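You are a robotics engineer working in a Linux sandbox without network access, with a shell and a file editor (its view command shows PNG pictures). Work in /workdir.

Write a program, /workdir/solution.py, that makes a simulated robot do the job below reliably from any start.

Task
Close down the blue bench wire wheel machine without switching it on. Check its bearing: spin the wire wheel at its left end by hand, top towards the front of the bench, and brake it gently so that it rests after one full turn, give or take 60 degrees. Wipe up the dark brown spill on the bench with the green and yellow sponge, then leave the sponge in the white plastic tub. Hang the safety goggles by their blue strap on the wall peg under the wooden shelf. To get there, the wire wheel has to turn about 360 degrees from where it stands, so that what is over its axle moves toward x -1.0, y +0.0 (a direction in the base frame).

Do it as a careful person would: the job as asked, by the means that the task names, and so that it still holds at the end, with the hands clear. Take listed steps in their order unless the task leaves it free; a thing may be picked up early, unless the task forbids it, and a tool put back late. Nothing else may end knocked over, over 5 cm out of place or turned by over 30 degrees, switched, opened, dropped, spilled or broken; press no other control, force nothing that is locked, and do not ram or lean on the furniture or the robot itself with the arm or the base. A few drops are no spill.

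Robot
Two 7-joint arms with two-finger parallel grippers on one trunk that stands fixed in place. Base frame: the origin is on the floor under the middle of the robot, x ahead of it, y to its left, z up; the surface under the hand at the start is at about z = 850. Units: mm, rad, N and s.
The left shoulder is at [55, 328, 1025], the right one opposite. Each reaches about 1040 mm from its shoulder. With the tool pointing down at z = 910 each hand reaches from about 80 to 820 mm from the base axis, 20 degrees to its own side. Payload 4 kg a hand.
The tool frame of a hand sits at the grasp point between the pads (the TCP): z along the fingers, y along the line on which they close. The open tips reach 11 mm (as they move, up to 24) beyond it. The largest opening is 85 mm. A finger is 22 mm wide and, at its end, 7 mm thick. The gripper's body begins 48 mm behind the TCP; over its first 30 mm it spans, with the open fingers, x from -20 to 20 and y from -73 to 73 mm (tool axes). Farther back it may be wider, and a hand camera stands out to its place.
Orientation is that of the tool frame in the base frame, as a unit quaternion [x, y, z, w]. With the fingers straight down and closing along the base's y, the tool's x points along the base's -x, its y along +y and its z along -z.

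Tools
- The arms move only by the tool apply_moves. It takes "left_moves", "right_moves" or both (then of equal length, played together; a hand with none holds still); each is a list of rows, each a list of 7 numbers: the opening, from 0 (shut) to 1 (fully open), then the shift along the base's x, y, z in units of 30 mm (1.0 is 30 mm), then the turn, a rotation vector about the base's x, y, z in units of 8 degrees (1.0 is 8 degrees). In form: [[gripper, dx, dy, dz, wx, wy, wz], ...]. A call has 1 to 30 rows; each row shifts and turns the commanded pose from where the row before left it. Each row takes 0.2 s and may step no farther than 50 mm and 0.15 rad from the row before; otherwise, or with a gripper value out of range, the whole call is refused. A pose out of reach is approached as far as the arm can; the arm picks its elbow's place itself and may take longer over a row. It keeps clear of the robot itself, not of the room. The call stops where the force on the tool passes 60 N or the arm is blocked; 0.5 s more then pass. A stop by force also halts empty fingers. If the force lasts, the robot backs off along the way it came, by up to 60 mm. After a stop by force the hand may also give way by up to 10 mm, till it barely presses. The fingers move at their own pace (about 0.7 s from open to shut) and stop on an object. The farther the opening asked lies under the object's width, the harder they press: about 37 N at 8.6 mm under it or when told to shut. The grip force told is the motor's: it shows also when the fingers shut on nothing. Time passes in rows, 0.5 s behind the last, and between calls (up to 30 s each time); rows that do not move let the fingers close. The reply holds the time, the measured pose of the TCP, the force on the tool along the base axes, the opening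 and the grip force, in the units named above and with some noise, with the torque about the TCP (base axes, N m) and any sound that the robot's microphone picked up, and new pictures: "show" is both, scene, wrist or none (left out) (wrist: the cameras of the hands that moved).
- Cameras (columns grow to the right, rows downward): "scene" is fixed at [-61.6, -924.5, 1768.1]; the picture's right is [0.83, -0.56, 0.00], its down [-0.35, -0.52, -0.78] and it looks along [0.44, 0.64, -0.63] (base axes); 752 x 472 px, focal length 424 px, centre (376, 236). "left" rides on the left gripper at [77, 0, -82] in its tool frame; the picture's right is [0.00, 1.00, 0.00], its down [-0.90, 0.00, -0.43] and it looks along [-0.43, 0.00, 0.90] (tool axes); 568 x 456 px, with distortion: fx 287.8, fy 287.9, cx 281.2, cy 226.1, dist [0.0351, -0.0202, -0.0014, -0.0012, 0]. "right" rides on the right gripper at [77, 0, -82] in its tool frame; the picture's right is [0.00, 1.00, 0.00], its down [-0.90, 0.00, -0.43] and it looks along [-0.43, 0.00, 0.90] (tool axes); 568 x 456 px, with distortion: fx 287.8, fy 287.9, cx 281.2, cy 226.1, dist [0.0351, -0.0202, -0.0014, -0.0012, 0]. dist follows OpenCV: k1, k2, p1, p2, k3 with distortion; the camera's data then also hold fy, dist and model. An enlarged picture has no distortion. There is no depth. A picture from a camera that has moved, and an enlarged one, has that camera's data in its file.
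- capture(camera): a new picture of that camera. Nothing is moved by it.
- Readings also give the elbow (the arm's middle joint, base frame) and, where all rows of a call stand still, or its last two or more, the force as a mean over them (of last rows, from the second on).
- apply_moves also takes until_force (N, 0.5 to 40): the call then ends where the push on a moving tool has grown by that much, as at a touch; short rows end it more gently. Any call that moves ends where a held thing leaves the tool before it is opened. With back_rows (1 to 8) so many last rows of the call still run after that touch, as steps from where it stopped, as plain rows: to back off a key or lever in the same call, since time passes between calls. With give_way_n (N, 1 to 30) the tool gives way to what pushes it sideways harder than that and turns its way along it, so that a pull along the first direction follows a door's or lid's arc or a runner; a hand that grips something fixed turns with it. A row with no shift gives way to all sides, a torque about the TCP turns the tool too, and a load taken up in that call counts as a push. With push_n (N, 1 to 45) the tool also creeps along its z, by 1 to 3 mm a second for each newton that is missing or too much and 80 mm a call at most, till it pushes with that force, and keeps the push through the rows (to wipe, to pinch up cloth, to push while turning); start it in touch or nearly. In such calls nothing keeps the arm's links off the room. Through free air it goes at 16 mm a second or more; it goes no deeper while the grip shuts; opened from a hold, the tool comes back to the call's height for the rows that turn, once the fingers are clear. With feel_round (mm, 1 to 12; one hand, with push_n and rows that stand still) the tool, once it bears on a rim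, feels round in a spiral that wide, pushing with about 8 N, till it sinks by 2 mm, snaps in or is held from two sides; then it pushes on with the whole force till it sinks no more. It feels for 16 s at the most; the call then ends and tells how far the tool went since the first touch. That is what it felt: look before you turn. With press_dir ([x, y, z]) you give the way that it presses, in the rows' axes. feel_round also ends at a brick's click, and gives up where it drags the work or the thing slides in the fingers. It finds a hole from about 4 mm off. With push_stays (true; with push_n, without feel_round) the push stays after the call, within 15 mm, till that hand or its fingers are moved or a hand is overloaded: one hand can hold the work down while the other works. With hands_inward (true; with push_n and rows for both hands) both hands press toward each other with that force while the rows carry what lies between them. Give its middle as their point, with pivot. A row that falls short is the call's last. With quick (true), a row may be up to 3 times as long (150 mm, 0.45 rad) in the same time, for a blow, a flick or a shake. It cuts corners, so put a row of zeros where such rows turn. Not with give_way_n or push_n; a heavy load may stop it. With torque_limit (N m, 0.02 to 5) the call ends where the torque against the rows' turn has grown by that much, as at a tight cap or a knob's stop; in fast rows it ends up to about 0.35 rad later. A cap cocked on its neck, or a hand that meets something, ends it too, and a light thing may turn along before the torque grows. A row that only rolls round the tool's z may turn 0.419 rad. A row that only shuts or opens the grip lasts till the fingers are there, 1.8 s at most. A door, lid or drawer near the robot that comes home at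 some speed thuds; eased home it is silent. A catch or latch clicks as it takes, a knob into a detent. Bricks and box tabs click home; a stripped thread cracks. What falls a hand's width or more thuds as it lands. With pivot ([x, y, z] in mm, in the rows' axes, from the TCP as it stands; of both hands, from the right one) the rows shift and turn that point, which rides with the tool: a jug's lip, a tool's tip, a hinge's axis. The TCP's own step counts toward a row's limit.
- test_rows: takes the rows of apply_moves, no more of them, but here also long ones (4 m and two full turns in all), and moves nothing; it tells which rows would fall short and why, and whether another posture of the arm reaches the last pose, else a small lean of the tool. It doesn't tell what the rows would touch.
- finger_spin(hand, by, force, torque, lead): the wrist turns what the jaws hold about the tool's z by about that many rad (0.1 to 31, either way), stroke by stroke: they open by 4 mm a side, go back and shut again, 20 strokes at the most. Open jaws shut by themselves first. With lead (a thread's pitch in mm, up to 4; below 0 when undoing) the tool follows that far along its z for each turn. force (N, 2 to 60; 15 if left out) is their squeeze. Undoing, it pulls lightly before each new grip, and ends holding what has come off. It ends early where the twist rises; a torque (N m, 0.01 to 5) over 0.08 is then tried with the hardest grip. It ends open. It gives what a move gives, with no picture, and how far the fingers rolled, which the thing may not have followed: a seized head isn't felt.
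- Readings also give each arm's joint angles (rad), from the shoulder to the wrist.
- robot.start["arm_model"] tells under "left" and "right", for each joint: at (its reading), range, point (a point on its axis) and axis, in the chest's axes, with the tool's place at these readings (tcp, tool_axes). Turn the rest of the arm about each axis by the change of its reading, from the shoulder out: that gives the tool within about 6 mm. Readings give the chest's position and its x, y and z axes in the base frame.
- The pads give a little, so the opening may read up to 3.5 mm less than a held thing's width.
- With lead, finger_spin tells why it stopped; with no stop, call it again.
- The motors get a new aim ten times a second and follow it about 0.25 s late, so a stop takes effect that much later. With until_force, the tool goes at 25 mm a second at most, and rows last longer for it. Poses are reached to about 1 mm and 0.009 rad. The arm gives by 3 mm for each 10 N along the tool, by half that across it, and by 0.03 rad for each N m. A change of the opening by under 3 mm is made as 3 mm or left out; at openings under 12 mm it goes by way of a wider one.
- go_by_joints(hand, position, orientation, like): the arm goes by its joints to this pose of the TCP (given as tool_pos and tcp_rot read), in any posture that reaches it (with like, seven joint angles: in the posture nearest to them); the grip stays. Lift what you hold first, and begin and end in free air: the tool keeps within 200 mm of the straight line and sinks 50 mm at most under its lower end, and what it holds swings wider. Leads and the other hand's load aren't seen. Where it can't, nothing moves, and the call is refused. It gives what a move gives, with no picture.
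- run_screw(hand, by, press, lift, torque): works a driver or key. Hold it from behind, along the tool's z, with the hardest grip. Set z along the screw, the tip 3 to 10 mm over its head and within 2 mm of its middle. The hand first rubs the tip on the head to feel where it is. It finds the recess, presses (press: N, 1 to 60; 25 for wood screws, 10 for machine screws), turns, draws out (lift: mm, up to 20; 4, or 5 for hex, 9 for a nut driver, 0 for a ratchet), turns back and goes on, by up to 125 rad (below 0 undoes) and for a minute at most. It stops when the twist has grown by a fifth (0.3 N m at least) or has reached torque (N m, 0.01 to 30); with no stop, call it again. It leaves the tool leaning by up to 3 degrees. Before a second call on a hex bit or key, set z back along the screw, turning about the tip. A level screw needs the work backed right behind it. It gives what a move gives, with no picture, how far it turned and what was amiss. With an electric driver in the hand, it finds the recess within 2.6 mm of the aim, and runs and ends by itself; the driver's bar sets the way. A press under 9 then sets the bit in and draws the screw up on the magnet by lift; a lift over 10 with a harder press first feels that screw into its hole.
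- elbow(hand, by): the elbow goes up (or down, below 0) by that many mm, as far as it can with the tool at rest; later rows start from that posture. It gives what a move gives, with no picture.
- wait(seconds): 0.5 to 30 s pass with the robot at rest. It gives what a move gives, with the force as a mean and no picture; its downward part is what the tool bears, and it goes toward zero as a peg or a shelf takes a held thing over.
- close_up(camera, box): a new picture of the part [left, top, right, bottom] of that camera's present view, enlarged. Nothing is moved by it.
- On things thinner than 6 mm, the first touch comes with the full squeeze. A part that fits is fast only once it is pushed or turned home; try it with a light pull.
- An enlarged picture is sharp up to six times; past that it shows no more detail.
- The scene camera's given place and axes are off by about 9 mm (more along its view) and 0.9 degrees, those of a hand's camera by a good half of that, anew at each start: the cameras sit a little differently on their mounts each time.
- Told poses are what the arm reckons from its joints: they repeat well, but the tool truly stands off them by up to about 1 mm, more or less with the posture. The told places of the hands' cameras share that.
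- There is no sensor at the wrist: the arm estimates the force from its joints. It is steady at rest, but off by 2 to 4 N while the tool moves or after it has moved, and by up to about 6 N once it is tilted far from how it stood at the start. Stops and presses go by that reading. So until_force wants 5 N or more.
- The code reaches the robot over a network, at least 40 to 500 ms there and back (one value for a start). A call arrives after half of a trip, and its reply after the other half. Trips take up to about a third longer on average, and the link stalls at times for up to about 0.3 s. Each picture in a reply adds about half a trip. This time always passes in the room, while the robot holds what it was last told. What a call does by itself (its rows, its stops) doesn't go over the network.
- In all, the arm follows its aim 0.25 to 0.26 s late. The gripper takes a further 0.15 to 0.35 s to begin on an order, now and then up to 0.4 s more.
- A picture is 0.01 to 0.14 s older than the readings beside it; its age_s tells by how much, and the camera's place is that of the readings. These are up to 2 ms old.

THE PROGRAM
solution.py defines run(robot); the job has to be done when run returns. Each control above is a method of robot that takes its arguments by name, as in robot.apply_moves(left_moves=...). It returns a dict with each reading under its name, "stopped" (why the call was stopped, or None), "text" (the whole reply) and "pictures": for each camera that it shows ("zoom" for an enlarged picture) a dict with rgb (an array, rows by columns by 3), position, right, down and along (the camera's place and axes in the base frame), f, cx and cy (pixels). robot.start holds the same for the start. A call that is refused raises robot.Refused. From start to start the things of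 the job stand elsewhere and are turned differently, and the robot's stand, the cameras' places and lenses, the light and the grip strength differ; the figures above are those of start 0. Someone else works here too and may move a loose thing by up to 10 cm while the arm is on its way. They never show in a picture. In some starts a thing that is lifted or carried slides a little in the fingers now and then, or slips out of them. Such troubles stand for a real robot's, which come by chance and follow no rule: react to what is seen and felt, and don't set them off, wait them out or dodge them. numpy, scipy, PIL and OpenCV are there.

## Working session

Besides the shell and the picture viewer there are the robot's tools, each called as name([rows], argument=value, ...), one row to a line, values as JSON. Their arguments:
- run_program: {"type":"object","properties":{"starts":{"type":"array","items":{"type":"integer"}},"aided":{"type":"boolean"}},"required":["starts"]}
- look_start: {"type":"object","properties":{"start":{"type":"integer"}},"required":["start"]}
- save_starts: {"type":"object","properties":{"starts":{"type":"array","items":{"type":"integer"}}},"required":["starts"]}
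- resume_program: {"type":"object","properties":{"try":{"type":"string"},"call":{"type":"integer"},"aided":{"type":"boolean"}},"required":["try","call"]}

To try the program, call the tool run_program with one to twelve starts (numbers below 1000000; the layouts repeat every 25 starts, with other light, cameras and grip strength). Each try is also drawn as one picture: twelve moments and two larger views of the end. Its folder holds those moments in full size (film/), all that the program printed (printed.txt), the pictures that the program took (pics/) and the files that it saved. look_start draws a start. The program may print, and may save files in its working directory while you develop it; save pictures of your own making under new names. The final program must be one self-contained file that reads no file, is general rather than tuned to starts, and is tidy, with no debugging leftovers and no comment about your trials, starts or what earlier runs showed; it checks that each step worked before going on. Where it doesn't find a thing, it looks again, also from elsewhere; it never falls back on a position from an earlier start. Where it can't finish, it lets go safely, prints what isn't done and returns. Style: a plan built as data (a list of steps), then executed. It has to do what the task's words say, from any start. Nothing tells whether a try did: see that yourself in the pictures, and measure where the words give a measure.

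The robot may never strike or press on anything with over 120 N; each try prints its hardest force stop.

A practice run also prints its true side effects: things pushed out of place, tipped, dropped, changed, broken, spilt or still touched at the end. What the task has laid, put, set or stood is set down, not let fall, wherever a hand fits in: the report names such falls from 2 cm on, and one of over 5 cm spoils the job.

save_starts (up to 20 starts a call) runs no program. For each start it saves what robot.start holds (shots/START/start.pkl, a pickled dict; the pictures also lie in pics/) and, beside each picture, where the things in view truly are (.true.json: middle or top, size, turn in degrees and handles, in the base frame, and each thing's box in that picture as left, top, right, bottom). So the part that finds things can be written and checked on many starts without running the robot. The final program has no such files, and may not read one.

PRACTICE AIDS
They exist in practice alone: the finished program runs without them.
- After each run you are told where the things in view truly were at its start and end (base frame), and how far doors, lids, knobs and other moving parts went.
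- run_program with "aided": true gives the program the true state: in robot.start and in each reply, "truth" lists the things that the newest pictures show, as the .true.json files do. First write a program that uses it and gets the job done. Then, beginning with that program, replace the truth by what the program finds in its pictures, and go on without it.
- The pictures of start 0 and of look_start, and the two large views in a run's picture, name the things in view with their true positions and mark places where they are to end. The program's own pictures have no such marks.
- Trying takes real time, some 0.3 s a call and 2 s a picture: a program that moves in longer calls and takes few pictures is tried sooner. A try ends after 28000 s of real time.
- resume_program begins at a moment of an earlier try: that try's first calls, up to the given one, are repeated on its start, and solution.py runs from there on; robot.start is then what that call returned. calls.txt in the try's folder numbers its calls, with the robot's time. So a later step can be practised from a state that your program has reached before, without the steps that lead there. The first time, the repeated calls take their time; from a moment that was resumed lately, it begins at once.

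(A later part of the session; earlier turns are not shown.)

```bash
cd /workdir && cat mk.sh mkd.sh && wc -l src/*.py && cat src/d_steps.py
```

```text
#!/bin/bash
# mk.sh [final]
cd /workdir
if [ "$1" = final ]; then cat src/*.py > solution.py; else cat src/*.py dbg.py > solution.py; fi
python -m pyflakes solution.py 2>/dev/null; python -c "import ast;ast.parse(open('solution.py').read())" && wc -l solution.py
#!/bin/bash
# mkd.sh DROPS WHEN
cd /workdir; (cat src/*.py dbg.py; echo "DROPS=$1; WHEN=$2"; cat drop.py) > solution.py; wc -l solution.py
  293 src/a_base.py
  231 src/b_hand.py
  412 src/c_find.py
  674 src/d_steps.py
 1610 total
# ---------------------------------------------------------------- the robot's knowledge

FINDERS = {"machine": find_machine, "spill": find_spill, "sponge": find_sponge,
           "tub": find_tub, "goggles": find_goggles}

# Where a hand looks from, as (x, y toward its own side, z, yaw toward its own side, pitch).
SURVEY = [(380, 335, 1230, 0, 0), (530, 200, 1250, 0, 30), (370, 170, 1080, -70, 0)]
FURTHER_LOOKOUTS = [(480, 480, 1200, 0, 25), (300, 560, 1150, 40, 10), (330, 100, 1150, -20, 15),
                    (560, 330, 1220, 30, 20), (600, 100, 1230, -20, 35)]

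# What a hand carries: its name, its pose in the tool frame and the tool's pose when it was taken.
Load = namedtuple("Load", "name in_hand taken_at size")


class Job:
    """The two hands, and where the things were last seen."""

    def __init__(self, robot):
        readings = dict(robot.start)
        self.left, self.right = (Hand(robot, name, readings) for name in ("left", "right"))
        self.hands = (self.right, self.left)
        self.seen = {}
        self.wires = None
        self.wheel_turn = 0.0
        self.peg = None

    def other(self, hand):
        return self.left if hand is self.right else self.right

    def holder(self, name):
        return next((hand for hand in self.hands if hand.load and hand.load.name == name), None)

    def where(self, name):
        if self.seen.get(name) is None:
            self.seen[name] = self.search(name)
        return self.seen[name]

    def forget(self, names):
        self.seen.update(dict.fromkeys(names))

    def search(self, name, first=None):
        """Look from one place after another until the thing is clearly seen."""
        found = []
        for hand in sorted(self.hands, key=lambda hand: (hand.load is not None, hand is not first)):
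            self.other(hand).park()
            for lookout in SURVEY + FURTHER_LOOKOUTS:
                sighting = best_sighting(FINDERS[name], [look_from(hand, lookout)])
                if sighting and sighting.trust > 0.6:
                    return sighting
                found += [sighting] if sighting else []
        if not found:
            raise Trouble(f"the {name} cannot be found")
        return max(found, key=lambda sighting: sighting.trust)

    def home_in(self, hand, name, hover_over, height):
        """Hover over a loose thing, and follow it until a new picture shows it in the same place."""
        def approach(sighting):
            self.other(hand).park()
            hand.travel(hover_over(sighting), height)
            return hand.pose

        for _ in range(6):
            before = self.where(name)
            hover = approach(before)
            now = best_sighting(FINDERS[name], [hand.look()], before)
            if now is None:
                hand.rise(hover.p[2] + 170)
                now = best_sighting(FINDERS[name], [hand.look()], before)
            now = self.seen[name] = now or self.search(name, first=hand)
            if norm(now.pose.p - before.pose.p) < 8 and hover_over(now).near(hover, 20.0, 0.2):
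                approach(now)
                return now
        raise Trouble(f"the {name} cannot be kept in sight")


def look_from(hand, lookout):
    x, y, z, yaw, pitch = lookout
    hand.travel(pointing([x, y * hand.side, z], yaw * hand.side, pitch), height=1150)
    return hand.look()


def survey(job):
    """Look over the bench, set the cameras right and note where the things are."""
    views = []
    for hand in job.hands:
        own = [hand.look()]
        hand.rise(CLEAR)
        own += [look_from(hand, lookout) for lookout in SURVEY]
        hand.park()
        hand.mount, hand.gains = find_mount(own), find_gains(own)
        views += [view.corrected(hand.mount, hand.gains) for view in own]
    for name, finder in FINDERS.items():
        job.seen[name] = best_sighting(finder, views)


# ---------------------------------------------------------------- the wire wheel

WHEEL_RADIUS = 69.0
WHEEL_FACE = 10 * Y
OUTWARD = unit([-0.743, 0, 0.669])      # where the finger tips meet the rim, in front of the guard
ONWARD = np.cross(-Y, OUTWARD)          # the way the rim is to move there
RIM_PRESS = 3.5
FLICK_TURN = 70.0                       # degrees that one flick is good for
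BRAKED_TURN = 32.0                      # degrees through which the fingers can stay on the rim
# The watching camera's place from the hub, nearly on the wheel's axis, with its yaw, pitch and roll.
WATCH_POSTS = [((-10, 320, 43), -74, 78, -90), ((-25, 370, 45), -72, 80, -90), ((0, 290, 45), -76, 76, -90)]


def at_rim(hub, radius, onward):
    return Pose(hub + radius * OUTWARD + onward * ONWARD, axes(-OUTWARD, -ONWARD))


class WheelWatch:
    """The left hand's camera, posted where it sees the wheel's left face."""

    def __init__(self, job):
        self.job, self.posts = job, list(WATCH_POSTS)
        self._take_post()

    def _take_post(self):
        if not self.posts:
            raise Trouble("the wheel's turn cannot be read")
        hub = self.job.where("machine").pose.p
        offset, *bearing = self.posts.pop(0)
        self.job.left.travel(with_camera_at(hub + offset, *bearing), height=1150)
        pixels = self.job.left.look().project(hub + box((-85, 85), (10,), (-85, 85)))
        self.frame = [*map(int, pixels.min(0)), *map(int, pixels.max(0))]

    def read(self):
        """Degrees that the wheel has turned in all; it must be read after each stroke."""
        job = self.job
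        while True:
            try:
                view = job.left.look_closer(self.frame)
                self.hub = wheel_middle(view, job.where("machine").pose.p + WHEEL_FACE) - WHEEL_FACE
                wires = wire_pattern(view, self.hub + WHEEL_FACE)
                angle, clarity = (0, np.inf) if job.wires is None else turn_of_pattern(job.wires, wires)
                if clarity > 1.5:
                    job.wires = wires
                    job.wheel_turn += (angle + 90) % 360 - 90
                    return job.wheel_turn
            except Trouble:
                pass
            self._take_post()


def bear_on_rim(hand, hub, onward):
    """Feel for the rim with the shut finger tips, and press on it lightly."""
    touching = WHEEL_RADIUS + TIP_REACH
    hand.line(at_rim(hub, touching + 12, onward), step=20.0)
    if not hand.feel(at_rim(hub, touching - 10, onward), force=6.0, step=2.0):
        raise Trouble("the fingers did not meet the wheel")
    if abs((hand.pose.p - hub) @ OUTWARD - touching) > 9:
        raise Trouble("the fingers met something that is not the wheel's rim")
    hand.play([-OUTWARD * RIM_PRESS / 2] * 2)


def flick(hand, hub, degrees):
    """One quick stroke along the rim, after which the wheel runs on by itself."""
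    bear_on_rim(hand, hub, -8)
    hand.play([ONWARD * 70 * np.sqrt(np.clip((degrees - 36) / 36, 0.3, 1.15))], quick=True)
    hand.play([OUTWARD * 15])


def spin_and_brake(hand, hub, degrees):
    """Run the wheel up, stay on its rim and slow it to a stop."""
    bear_on_rim(hand, hub, TIP_HALF_WIDTH - 3)
    angles = np.radians(degrees) * np.cumsum([0, 0.2, 0.3, 0.22, 0.14, 0.08, 0.04, 0.02])
    rim = np.outer(np.cos(angles), OUTWARD) + np.outer(np.sin(angles), ONWARD)
    hand.play(np.diff(rim * (WHEEL_RADIUS - RIM_PRESS), axis=0))
    hand.play([rim[-1] * 8] * 2)


def spin_wheel(job):
    """The bearing drags, so the wheel is spun in several strokes; the last one brakes it."""
    hand = job.right
    hand.set_opening(0)
    clear = at_rim(job.where("machine").pose.p, 150, 0)
    hand.travel(clear, height=1150)
    watch = WheelWatch(job)
    for _ in range(16):
        to_go = 360 - watch.read()
        if to_go < 15:
            break
        if to_go > BRAKED_TURN + 40:
            free = to_go - BRAKED_TURN
            flick(hand, watch.hub, free / np.ceil(free / FLICK_TURN - 0.15))
        else:
            spin_and_brake(hand, watch.hub, min(to_go, BRAKED_TURN))
        hand.withdraw()
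    hand.line(clear)
    if abs(watch.read() - 360) > 45:
        raise Trouble(f"the wheel has turned by {job.wheel_turn:.0f} degrees")
    job.left.park()
    hand.park()
    hand.set_opening(FULL_OPENING)


# ---------------------------------------------------------------- the sponge

CARRY = 1060.0              # the sponge is carried at this height
SPONGE_SQUEEZE = 0.61       # the opening, as a part of the sponge's width
SPONGE_DEPTH = 4.0          # the TCP goes this far below the sponge's top
WIPE_PUSH = 8.0
TUB_FLOOR = BENCH + 4
TUB_PLAY = 8.3              # between the open fingers and the sponge; more would jam them in the tub
SLIDE_OFF = (13.0, -48.0)   # the TCP from the tub's middle toward the camera: at the sponge, and off its end


def easiest(hand, options):
    """The first list of poses that the hand reaches; each option has two ways round."""
    for ways in options:
        ranked = []
        for poses in ways:
            if hand.reaches(*poses):
                joints = hand.posture(poses[0])
                ranked.append((twist(joints) + 0.3 * abs(joints[6] - hand.joints[6]), poses))
        if ranked:
            return min(ranked, key=lambda entry: entry[0])[1]
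    return None


def upright_over(hand, pose, places, leans):
    """Tool poses over a thing, with the camera toward either of its ends.

    Each place is a distance toward the camera and a height over the bench.
    """
    def poses(end, lean):
        yaw = np.degrees(heading(end))
        return [hand.leaning(pointing(pose.p + along * end + up * Z, yaw), lean) for along, up in places]

    return easiest(hand, ([poses(side * pose.R[:, 0], lean) for side in (1, -1)] for lean in leans))


def sponge_grasp(hand, sponge):
    hover, grasp = (0, sponge.size[2] + 90), (0, sponge.size[2] - SPONGE_DEPTH)
    return upright_over(hand, sponge.pose, [hover, grasp], leans=(0, 6, -6, -12, -18))


def over_tub(hand, tub, leans=(0, 6, -6, 12, -12, -18)):
    return upright_over(hand, tub.pose, [(along, up) for along in SLIDE_OFF for up in (115, 25)], leans)


def wiping_corners(hand, spill, size):
    """Tool poses at the ends of two lanes in which the sponge, broadside on, covers the spill."""
    along = spill.size[0] / 2 + 6
    aside = max(spill.size[1] / 2 + 16 - size[0] / 2, 8)
    corners = spill.pose.p + box((-along, along), (-aside, aside), (size[2] - SPONGE_DEPTH,))
    return easiest(hand, [[[pointing(corner, yaw) for corner in corners] for yaw in (90, -90)]])


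def needs(ways, what):
    if not ways:
        raise Trouble(f"the {what} is out of reach")
    return ways


def seize(hand, opening, name, sighting):
    hand.set_opening(opening)
    if not hand.grips():
        raise Trouble(f"the fingers missed the {name}")
    hand.load = Load(name, hand.pose.inverse().times(sighting.pose), hand.pose, sighting.size)


def release(hand, opening):
    hand.load = None
    hand.set_opening(opening)


def take_sponge(job, hand):
    if job.holder("sponge") is hand:
        return
    if job.holder("sponge"):
        set_down(job, job.holder("sponge"))
    hand.set_opening(FULL_OPENING)
    sponge = job.home_in(hand, "sponge", lambda seen: needs(sponge_grasp(hand, seen), "sponge")[0], CARRY)
    grasp = Pose(sponge.pose.p + Z * (sponge.size[2] - SPONGE_DEPTH), hand.pose.R)
    hand.set_opening(sponge.size[1] + 18)
    if hand.feel(grasp) and hand.pose.p[2] > grasp.p[2] + 5:
        raise Trouble("the fingers met something on their way to the sponge")
    job.seen["sponge"] = None
    seize(hand, SPONGE_SQUEEZE * sponge.size[1], "sponge", sponge)
    hand.withdraw()


def set_down(job, hand):
    """Put the hand's load back where it was taken."""
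    load = hand.load
    job.other(hand).park()
    hand.travel(load.taken_at.shifted(50 * Z), CARRY if load.name == "sponge" else CLEAR)
    hand.feel(load.taken_at.shifted(-4 * Z))
    release(hand, load.size[1] + 18)
    job.seen[load.name] = Sighting(load.taken_at.times(load.in_hand), 0.5, load.size)
    hand.withdraw()


def stain_left(hand, spill):
    """Square millimetres at the spill's place that are much darker than the bench round it."""
    tool = hand.pose
    hand.go(hand.drawn_in(Pose(spill.pose.p + 215 * Z - 85 * tool.R[:, 0], tool.R)))
    view = hand.look()
    grid = bench_grid(spill.pose.p[:2] - spill.size / 2 - 25, spill.pose.p[:2] + spill.size / 2 + 25, 1.0)
    in_sight = view.sample(view.hidden | grown(opened(sponge_mask(view), 7), 9), grid, outside=1) == 0
    if in_sight.mean() < 0.7:
        raise Trouble("the place of the spill is hidden")
    light = cv2.GaussianBlur(view.sample(view.rgb[..., 1:].sum(2), grid), (0, 0), 1)
    stain = opened(in_sight & (light < 0.48 * np.percentile(light[in_sight], 60)), 3)
    return float(stain[15:-15, 15:-15].sum())


def rub(hand, corners):
    """Press the sponge on the bench and go to and fro in each lane."""
    hand.travel(corners[0].shifted(50 * Z), CARRY)
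    if not hand.feel(corners[0].shifted(-12 * Z)):
        raise Trouble("the sponge did not meet the bench")
    path = [corners[index].p for index in (0, 2, 0, 2, 0, 1, 3, 1, 3, 1) * 2 + (0,)]
    shifts = []
    for stroke in np.diff(path, axis=0):
        count = int(np.ceil(norm(stroke) / 22))
        shifts += [stroke / count] * count
    hand.play(shifts, push_n=WIPE_PUSH)
    hand.withdraw()


def wipe_spill(job):
    spill = job.where("spill")
    hand = job.holder("sponge")
    if hand is None:
        sponge, tub = job.where("sponge"), job.seen["tub"]
        able = [hand for hand in (job.left, job.right)
                if sponge_grasp(hand, sponge) and wiping_corners(hand, spill, sponge.size)]
        hand = max(needs(able, "sponge"), key=lambda hand: bool(tub and over_tub(hand, tub, leans=(0,))))
        take_sponge(job, hand)
    for _ in range(3):
        rub(hand, needs(wiping_corners(hand, spill, hand.load.size), "spill"))
        if stain_left(hand, spill) < 60:
            return
    set_down(job, hand)
    raise Trouble("some of the spill is still there")


def lies_in(tub, sponge):
    return bool(np.all(np.abs(tub.pose.inverse().apply(sponge.pose.p)[:2]) < (50, 30)))


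def lay_in_tub(hand, tub):
    """Set the sponge on the tub's floor, and slide the open fingers off its end."""
    length, width, height = size = hand.load.size
    along = tub.pose.R[:, 0] * np.sign(tub.pose.R[:, 0] @ hand.pose.R[:, 0])
    resting, beside = (Pose(tub.pose.at_height(TUB_FLOOR + height + 4).p + place * along, hand.pose.R)
                       for place in SLIDE_OFF)
< truncated lines 366-368 >
...ove the tub's floor")
    hand.line(resting.at_height(max(hand.pose.p[2], resting.p[2])))
    release(hand, width + TUB_PLAY)
    hand.line(beside, step=15.0)
    hand.line(beside.shifted(35 * Z), step=15.0)
    view = hand.look()
    lying_there = view.outline(resting.apply(slab(length, width, 6, (4, height))))
    if sponge_mask(view).sum() > 1.35 * lying_there.sum():
        hand.line(beside, step=15.0)
        hand.line(resting.shifted(-4 * Z), step=15.0)
        seize(hand, SPONGE_SQUEEZE * width, "sponge", Sighting(tub.pose, 0.5, size))
        raise Trouble("the sponge came up with the fingers")
    hand.withdraw()


def stow_sponge(job):
    holder = job.holder("sponge")
    if holder is None and lies_in(job.where("tub"), job.where("sponge")):
        return
    able = [hand for hand in (job.left, job.right) if over_tub(hand, job.where("tub"))]
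    hand = max(needs(able, "tub"), key=lambda hand: hand is holder)
    take_sponge(job, hand)
    tub = job.home_in(hand, "tub", lambda seen: needs(over_tub(hand, seen), "tub")[0], CARRY)
    lay_in_tub(hand, tub)
    hand.rise(BENCH + 200)
    view = hand.look()
    sponge = job.seen["sponge"] = best_sighting(find_sponge, [view])
    tub = job.seen["tub"] = best_sighting(find_tub, [view], tub) or tub
    if sponge is None or not lies_in(tub, sponge):
        raise Trouble("the sponge is not seen in the tub")
    hand.park()
    hand.set_opening(FULL_OPENING)


# ---------------------------------------------------------------- the goggles

# Points on the outside of the nearly shut gripper and its camera, in the tool frame.
GRIPPER = np.vstack([box((-x, 0, x), (-y, 0, y), (z,)) for x, y, z in (
    (11, 18, 24), (11, 20, 5), (13, 26, -13), (16, 42, -28), (18, 54, -46), (20, 67, -64), (38, 60, -85),
    (45, 45, -120), (48, 48, -160), (48, 48, -220))]
    + [box((62, 92), (-15, 15), (-97, -67)), box((60, 100), (-45, 0, 45), (-170, -130))])
# What the hand must keep clear of: the machine from its hub, the wall's fittings from the peg.
MACHINE_BLOCKS = [((-62, 62), (-238, -40), (-130, 62)), ((-70, 90), (-45, 25), (-130, 85)),
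                  ((-100, 70), (-205, -65), (-130, -60)), ((-112, -60), (-60, 38), (-130, -30))]
WALL_BLOCKS = [((-60, 60), (-400, 400), (53, 80)), ((48, 60), (-400, 400), (-300, 80)),
               ((-20, 60), (79, 400), (-104, -84)), ((-20, 60), (115, 400), (-150, -53)),
               ((-35, -5), (-108, -90), (30, 53)), ((-5, 25), (-108, -90), (7, 53)),
               ((25, 60), (-108, -90), (-16, 53))]
FREE_PLACE = np.array([-230.0, -110.0, -130.0])  # from the hub: bare bench, far from its edges
PEG_FROM_HUB = np.array([160.0, 50.0, 324.0])   # where to look first
OVER_PEG = np.array([-10.0, 0.0, 33.0])         # the strap's back, between the peg's tip and the shelf
STRAP_OPENING = 32.0
GRIP_PLAY = np.array([6.0, 2.0, 6.0, 0.15, 0.3, 0.08])
HANGING_PLAY = np.array([25.0, 12.0, 6.0, 0.3, 0.3, 0.3])


def locate_peg(job):
    hand = job.right
    job.left.park()
    near = job.where("machine").pose.p + PEG_FROM_HUB
    views = []
    for aside, back in ((-120, 300), (50, 300), (-40, 380), (-260, 340), (160, 340)):
        post = with_camera_at(near + [-back, aside, 45], -np.degrees(np.arctan2(aside, back + 50)), 90)
        if hand.reaches(post):
            hand.travel(post)
            views.append(hand.look())
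            job.peg = find_peg(views, near)
            if job.peg is not None:
                return
    raise Trouble("the peg is nowhere to be seen")


def face_held(in_hand):
    """1 if the fingers come from the goggles' top, -1 if from their underside."""
    return -np.sign(in_hand.R[2, 2])


def once_pinched(grasp, goggles):
    """The goggles' pose in the tool frame, after the pads have turned the strap parallel to them."""
    in_hand = grasp.inverse().times(goggles.pose)
    return Pose(np.zeros(3), turn(X * np.arctan(in_hand.R[1, 2] / in_hand.R[2, 2]))).times(in_hand)


def hanging(peg, face, lean=13.0, swing=0.0, roll=0.0):
    """The goggles' pose with the back of the strap over the peg, and that face toward the room."""
    rotation = (turn(Z * np.radians(swing)) @ turn(-Y * np.radians(face * lean)) @ turn(X * np.radians(roll))
                @ np.column_stack([-face * Y, Z, -face * X]))
    return Pose(peg + OVER_PEG - rotation @ STRAP_BACK, rotation)


def pose_to_hang(hand, peg, in_hand):
    """The tool's pose that brings the strap over the peg with the most room to spare, or None."""
    points = np.vstack([in_hand.inverse().apply(GRIPPER), GOGGLES])
    options = []
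    for shift in box((0, -12), (-3, -9), (0,)):
        for lean, swing, roll in box((5, 13, 21), (-10, 0, 10, 20), (-10, -5, 0, 5)):
            goggles = hanging(peg + shift, face_held(in_hand), lean, swing, roll)
            spots = goggles.apply(points) - peg
            room = clearance(np.vstack([spots - drop * Z for drop in (0, 17, 34)]), WALL_BLOCKS)
            if room > 0:
                awry = abs(lean - 13) + abs(swing - 5) + abs(roll) + norm(shift)
                options.append((min(room, 12) - awry / 5, goggles.times(in_hand.inverse())))
    ranked = (tool for _, tool in sorted(options, key=lambda option: -option[0]))
    return next((tool for tool in ranked if hand.reaches(tool, tool.shifted(-200 * X))), None)


def strap_grasp(job, hand, goggles):
    """Hover and grasp poses beside the back of the strap of goggles that lie flat, or None.

    The camera is toward that back, and the goggles can be hung from this grasp.
    """
    hub = job.where("machine").pose.p
    options = []
    for angle, lean in ((a, b) for a in (-0.9, 0.9, -0.7, 0.7, -1.1, 1.1) for b in (0, 8, 16)):
        spot, toward_back = goggles.pose.apply(strap_points(angle * np.array([1, 0.9]), (0,)))
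        grasp = hand.leaning(pointing(spot, np.degrees(heading(toward_back - spot))), lean)
        tips = grasp.apply(box((-11, 11), (-9, 9), (TIP_REACH,)))
        grasp = grasp.shifted(grasp.R[:, 2] * (BENCH + 3.5 - tips[:, 2].min()) / grasp.R[2, 2])
        room = clearance(grasp.apply(GRIPPER) - hub, MACHINE_BLOCKS)
        if room > 6:
            at_hand = grasp.near(hand.pose, 130.0, 0.3)
            options.append((min(room, 35) - lean - 40 * abs(abs(angle) - 0.9)
                            - 15 * (angle * goggles.pose.R[2, 2] > 0) + 6 * at_hand, grasp))
    for _, grasp in sorted(options, key=lambda option: -option[0]):
        hover = grasp.shifted(-100 * grasp.R[:, 2])
        if hand.reaches(grasp, hover) and pose_to_hang(hand, job.peg, once_pinched(grasp, goggles)):
            return hover, grasp
    return None


def look_at_grip(hand):
    """See how the goggles sit in the fingers now."""
    tool = hand.pose
    found = follow_goggles([hand.look()], tool.times(hand.load.in_hand), tool, GRIP_PLAY, stiffness=6.0)
    if found.trust < 0.35:
        raise Trouble("the strap is not seen in the fingers")
    hand.load = hand.load._replace(in_hand=tool.inverse().times(found.pose))


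def pinch_strap(job, hand, goggles, grasp):
    """Shut the fingers on the strap, and bring the goggles low over the free place."""
    if hand.feel(grasp) and norm(hand.pose.p - grasp.p) > 6:
        raise Trouble("the fingers met something on their way to the strap")
    job.seen["goggles"] = None
    seize(hand, 0, "goggles", goggles._replace(size=(0, 14, 0)))
    hand.load = hand.load._replace(in_hand=once_pinched(hand.pose, goggles))
    hub, middle = job.where("machine").pose.p, goggles.pose.apply(GOGGLES).mean(0)
    off_machine = unit((middle - hub + 130 * Y) * [1, 1, 0])
    across = (hub + FREE_PLACE - middle) * [1, 1, 0]
    lifted = grasp.shifted(Z * (BENCH + 80 - min(goggles.pose.apply(GOGGLES)[:, 2].min(), BENCH)))
    shifts = [across, across[0] * X, 15 * off_machine] if across[0] < -20 else [across, np.zeros(3)]
    hand.way_back = [hand.drawn_in(lifted.shifted(shift)) for shift in shifts]
    hand.withdraw()


def take_goggles(job, hand):
    hand.set_opening(STRAP_OPENING)
    goggles = job.home_in(hand, "goggles", lambda seen: needs(strap_grasp(job, hand, seen), "strap")[0], 1130)
    pinch_strap(job, hand, goggles, needs(strap_grasp(job, hand, goggles), "strap")[1])


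def pose_to_lay(job, hand, in_hand):
    """The tool's pose that sets the goggles on the free place, flat or nearly so; or None."""
    hub = job.where("machine").pose.p
    flat = RIGHT_WAY_UP if face_held(in_hand) > 0 else UPSIDE_DOWN
    options = []
    for yaw, tilt in ((a, b) for a in np.radians(np.arange(0, 360, 30)) for b in np.radians([0, 12, 24, 36])):
        rotation = turn(Z * yaw) @ turn(X * tilt) @ flat.R
        goggles = Pose(hub + FREE_PLACE - Z * (GOGGLES @ rotation[2]).min(), rotation)
        tool = goggles.times(in_hand.inverse())
        fingers = tool.R[:, 2]
        if fingers[2] < -0.55 and fingers[0] > -0.25 and clearance(
                tool.apply(GRIPPER) - hub, MACHINE_BLOCKS) > 20:
            options.append((tilt + fingers[2] + 0.1 * norm(turn_between(hand.pose.R, tool.R)), tool))
    ranked = (tool for _, tool in sorted(options, key=lambda option: option[0]))
    return next((tool for tool in ranked if hand.reaches(tool, tool.shifted(70 * Z))), None)


def lay_flat(job, hand):
    """Lay the goggles that the hand holds on the free place."""
    resting = needs(pose_to_lay(job, hand, hand.load.in_hand), "free place")
    hand.travel(resting.shifted(70 * Z), 1100)
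    hand.feel(resting.shifted(-3 * Z))
    release(hand, STRAP_OPENING)
    hand.way_back = [hand.pose.shifted(-90 * resting.R[:, 2])]
    hand.withdraw()


def any_strap_grasp(job, hand, goggles):
    """Hover and grasp poses at the strap of goggles in any pose, as upright as may be; or None."""
    hub, top = job.where("machine").pose.p, goggles.pose.R @ STRAP_TOP
    options = []
    for angle in np.linspace(-1.4, 1.4, 8):
        spot, toward_back = goggles.pose.apply(strap_points(angle * np.array([1, 0.9]), (0,)))
        along = unit(toward_back - spot)
        for slant, side, overlap in box(np.radians([0, 22, 45]), (1, -1), (12, 5)):
            fingers = -np.sign(top[2]) * top * np.cos(slant) - along * np.sin(slant)
            grasp = Pose(spot - (TIP_REACH - overlap) * fingers, axes(fingers, side * along))
            room = clearance(grasp.apply(GRIPPER) - hub, MACHINE_BLOCKS + [BENCH_BLOCK])
            if room > 0 and fingers[2] < -0.3:
                options.append((min(room, 20) / 100 + overlap / 30 - fingers[2] - slant / 5 + side / 20, grasp))
    for _, grasp in sorted(options, key=lambda option: -option[0]):
        hover = grasp.shifted(-100 * grasp.R[:, 2])
        if hand.reaches(grasp, hover) and pose_to_lay(job, hand, once_pinched(grasp, goggles)):
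            return hover, grasp
    return None


def search_fallen_goggles(job):
    views = []
    for hand in job.hands:
        hand.set_opening(FULL_OPENING)
        views += [look_from(hand, lookout) for lookout in SURVEY + FURTHER_LOOKOUTS]
        goggles, flat = find_fallen_goggles(views, job.where("machine").pose.p)
        hand.park()
        if goggles:
            return goggles, flat
    raise Trouble("the goggles cannot be found")


def take_fallen_goggles(job, hand):
    """Find goggles that may rest in any way; unless they can be hung as they lie, lay them flat first."""
    for _ in range(3):
        goggles, flat = search_fallen_goggles(job)
        direct = flat and strap_grasp(job, hand, goggles)
        hover, grasp = needs(direct or any_strap_grasp(job, hand, goggles), "strap")
        hand.set_opening(STRAP_OPENING)
        hand.travel(hover, 1160)
        if refine_goggles([hand.look()], goggles.pose, 3.0).trust < 0.3:
            continue
        pinch_strap(job, hand, goggles, grasp)
        if direct:
            return
        lay_flat(job, hand)
    raise Trouble("the goggles do not come to lie flat")


def hang_goggles(job):
    hand = job.right
    if job.holder("goggles"):
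        lay_flat(job, hand)
    locate_peg(job)
    (take_goggles if job.seen["goggles"] else take_fallen_goggles)(job, hand)

    def over_peg():
        look_at_grip(hand)
        return needs(pose_to_hang(hand, job.peg, hand.load.in_hand), "peg")

    hand.travel(over_peg().shifted(-200 * X), height=1160)
    hand.line(over_peg().shifted(-105 * X), step=25)
    goal, face = over_peg(), face_held(hand.load.in_hand)
    hand.line(goal.shifted(-100 * X), step=25)
    if hand.feel(goal):
        raise Trouble("the hand met something on its way to the peg")
    hand.feel(hand.pose.shifted(-(OVER_PEG[2] + 3) * Z), force=10.0, step=3.0)
    release(hand, 22)
    hand.way_back = [hand.pose.shifted(-150 * hand.pose.R[:, 2])]
    hand.withdraw()
    hand.set_opening(FULL_OPENING)
    check_hanging(job, hand, face)
    hand.park()


def check_hanging(job, hand, face):
    expected = hanging(job.peg, face).shifted(-OVER_PEG)
    for aside in (-40, -140, 60):
        hand.line(with_camera_at(job.peg + [-300, aside, 45], -np.degrees(np.arctan2(aside, 300)), 90))
        found = follow_goggles([hand.look()], expected, Pose(job.peg, np.eye(3)), HANGING_PLAY)
        if found.trust > 0.4 and clearance(found.pose.apply(STRAP_BAND) - job.peg,
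                                           [((-56, 48), (-4, 4), (-8, 0))]) < 10:
            return
    raise Trouble("the goggles are not seen on the peg")


# ---------------------------------------------------------------- the plan

# The things of a step are looked for afresh if it fails more than once.
Step = namedtuple("Step", "aim action things tries")

PLAN = [
    Step("look over the bench", survey, [], 2),
    Step("spin the wire wheel through one turn and brake it", spin_wheel, ["machine"], 4),
    Step("wipe up the spill with the sponge", wipe_spill, ["sponge"], 6),
    Step("leave the sponge in the tub", stow_sponge, ["sponge", "tub"], 6),
    Step("hang the goggles on the peg", hang_goggles, ["goggles"], 8),
]


def back_off(job, give_up):
    """Bring the hands into free air; on giving up, set down what they hold."""
    for hand in job.hands:
        try:
            if not hand.grips():
                hand.load = None
            hand.withdraw()
            if hand.load and give_up:
                set_down(job, hand)
            if not hand.load:
                hand.park()
                hand.set_opening(FULL_OPENING)
        except Trouble as trouble:
            print(f"While backing off: {trouble}.")


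def carry_out(job, step):
    for attempt in range(1, step.tries + 1):
        try:
            step.action(job)
            return True
        except Trouble as trouble:
            print(f"Could not yet {step.aim}: {trouble}.")
            if attempt > 1:
                job.forget(step.things)
            back_off(job, give_up=attempt == step.tries)
    return False


def run(robot):
    job = Job(robot)
    undone = [step.aim for step in PLAN if not carry_out(job, step)]
    print("Not done: " + "; ".join(undone) + "." if undone else "All is done.")
```

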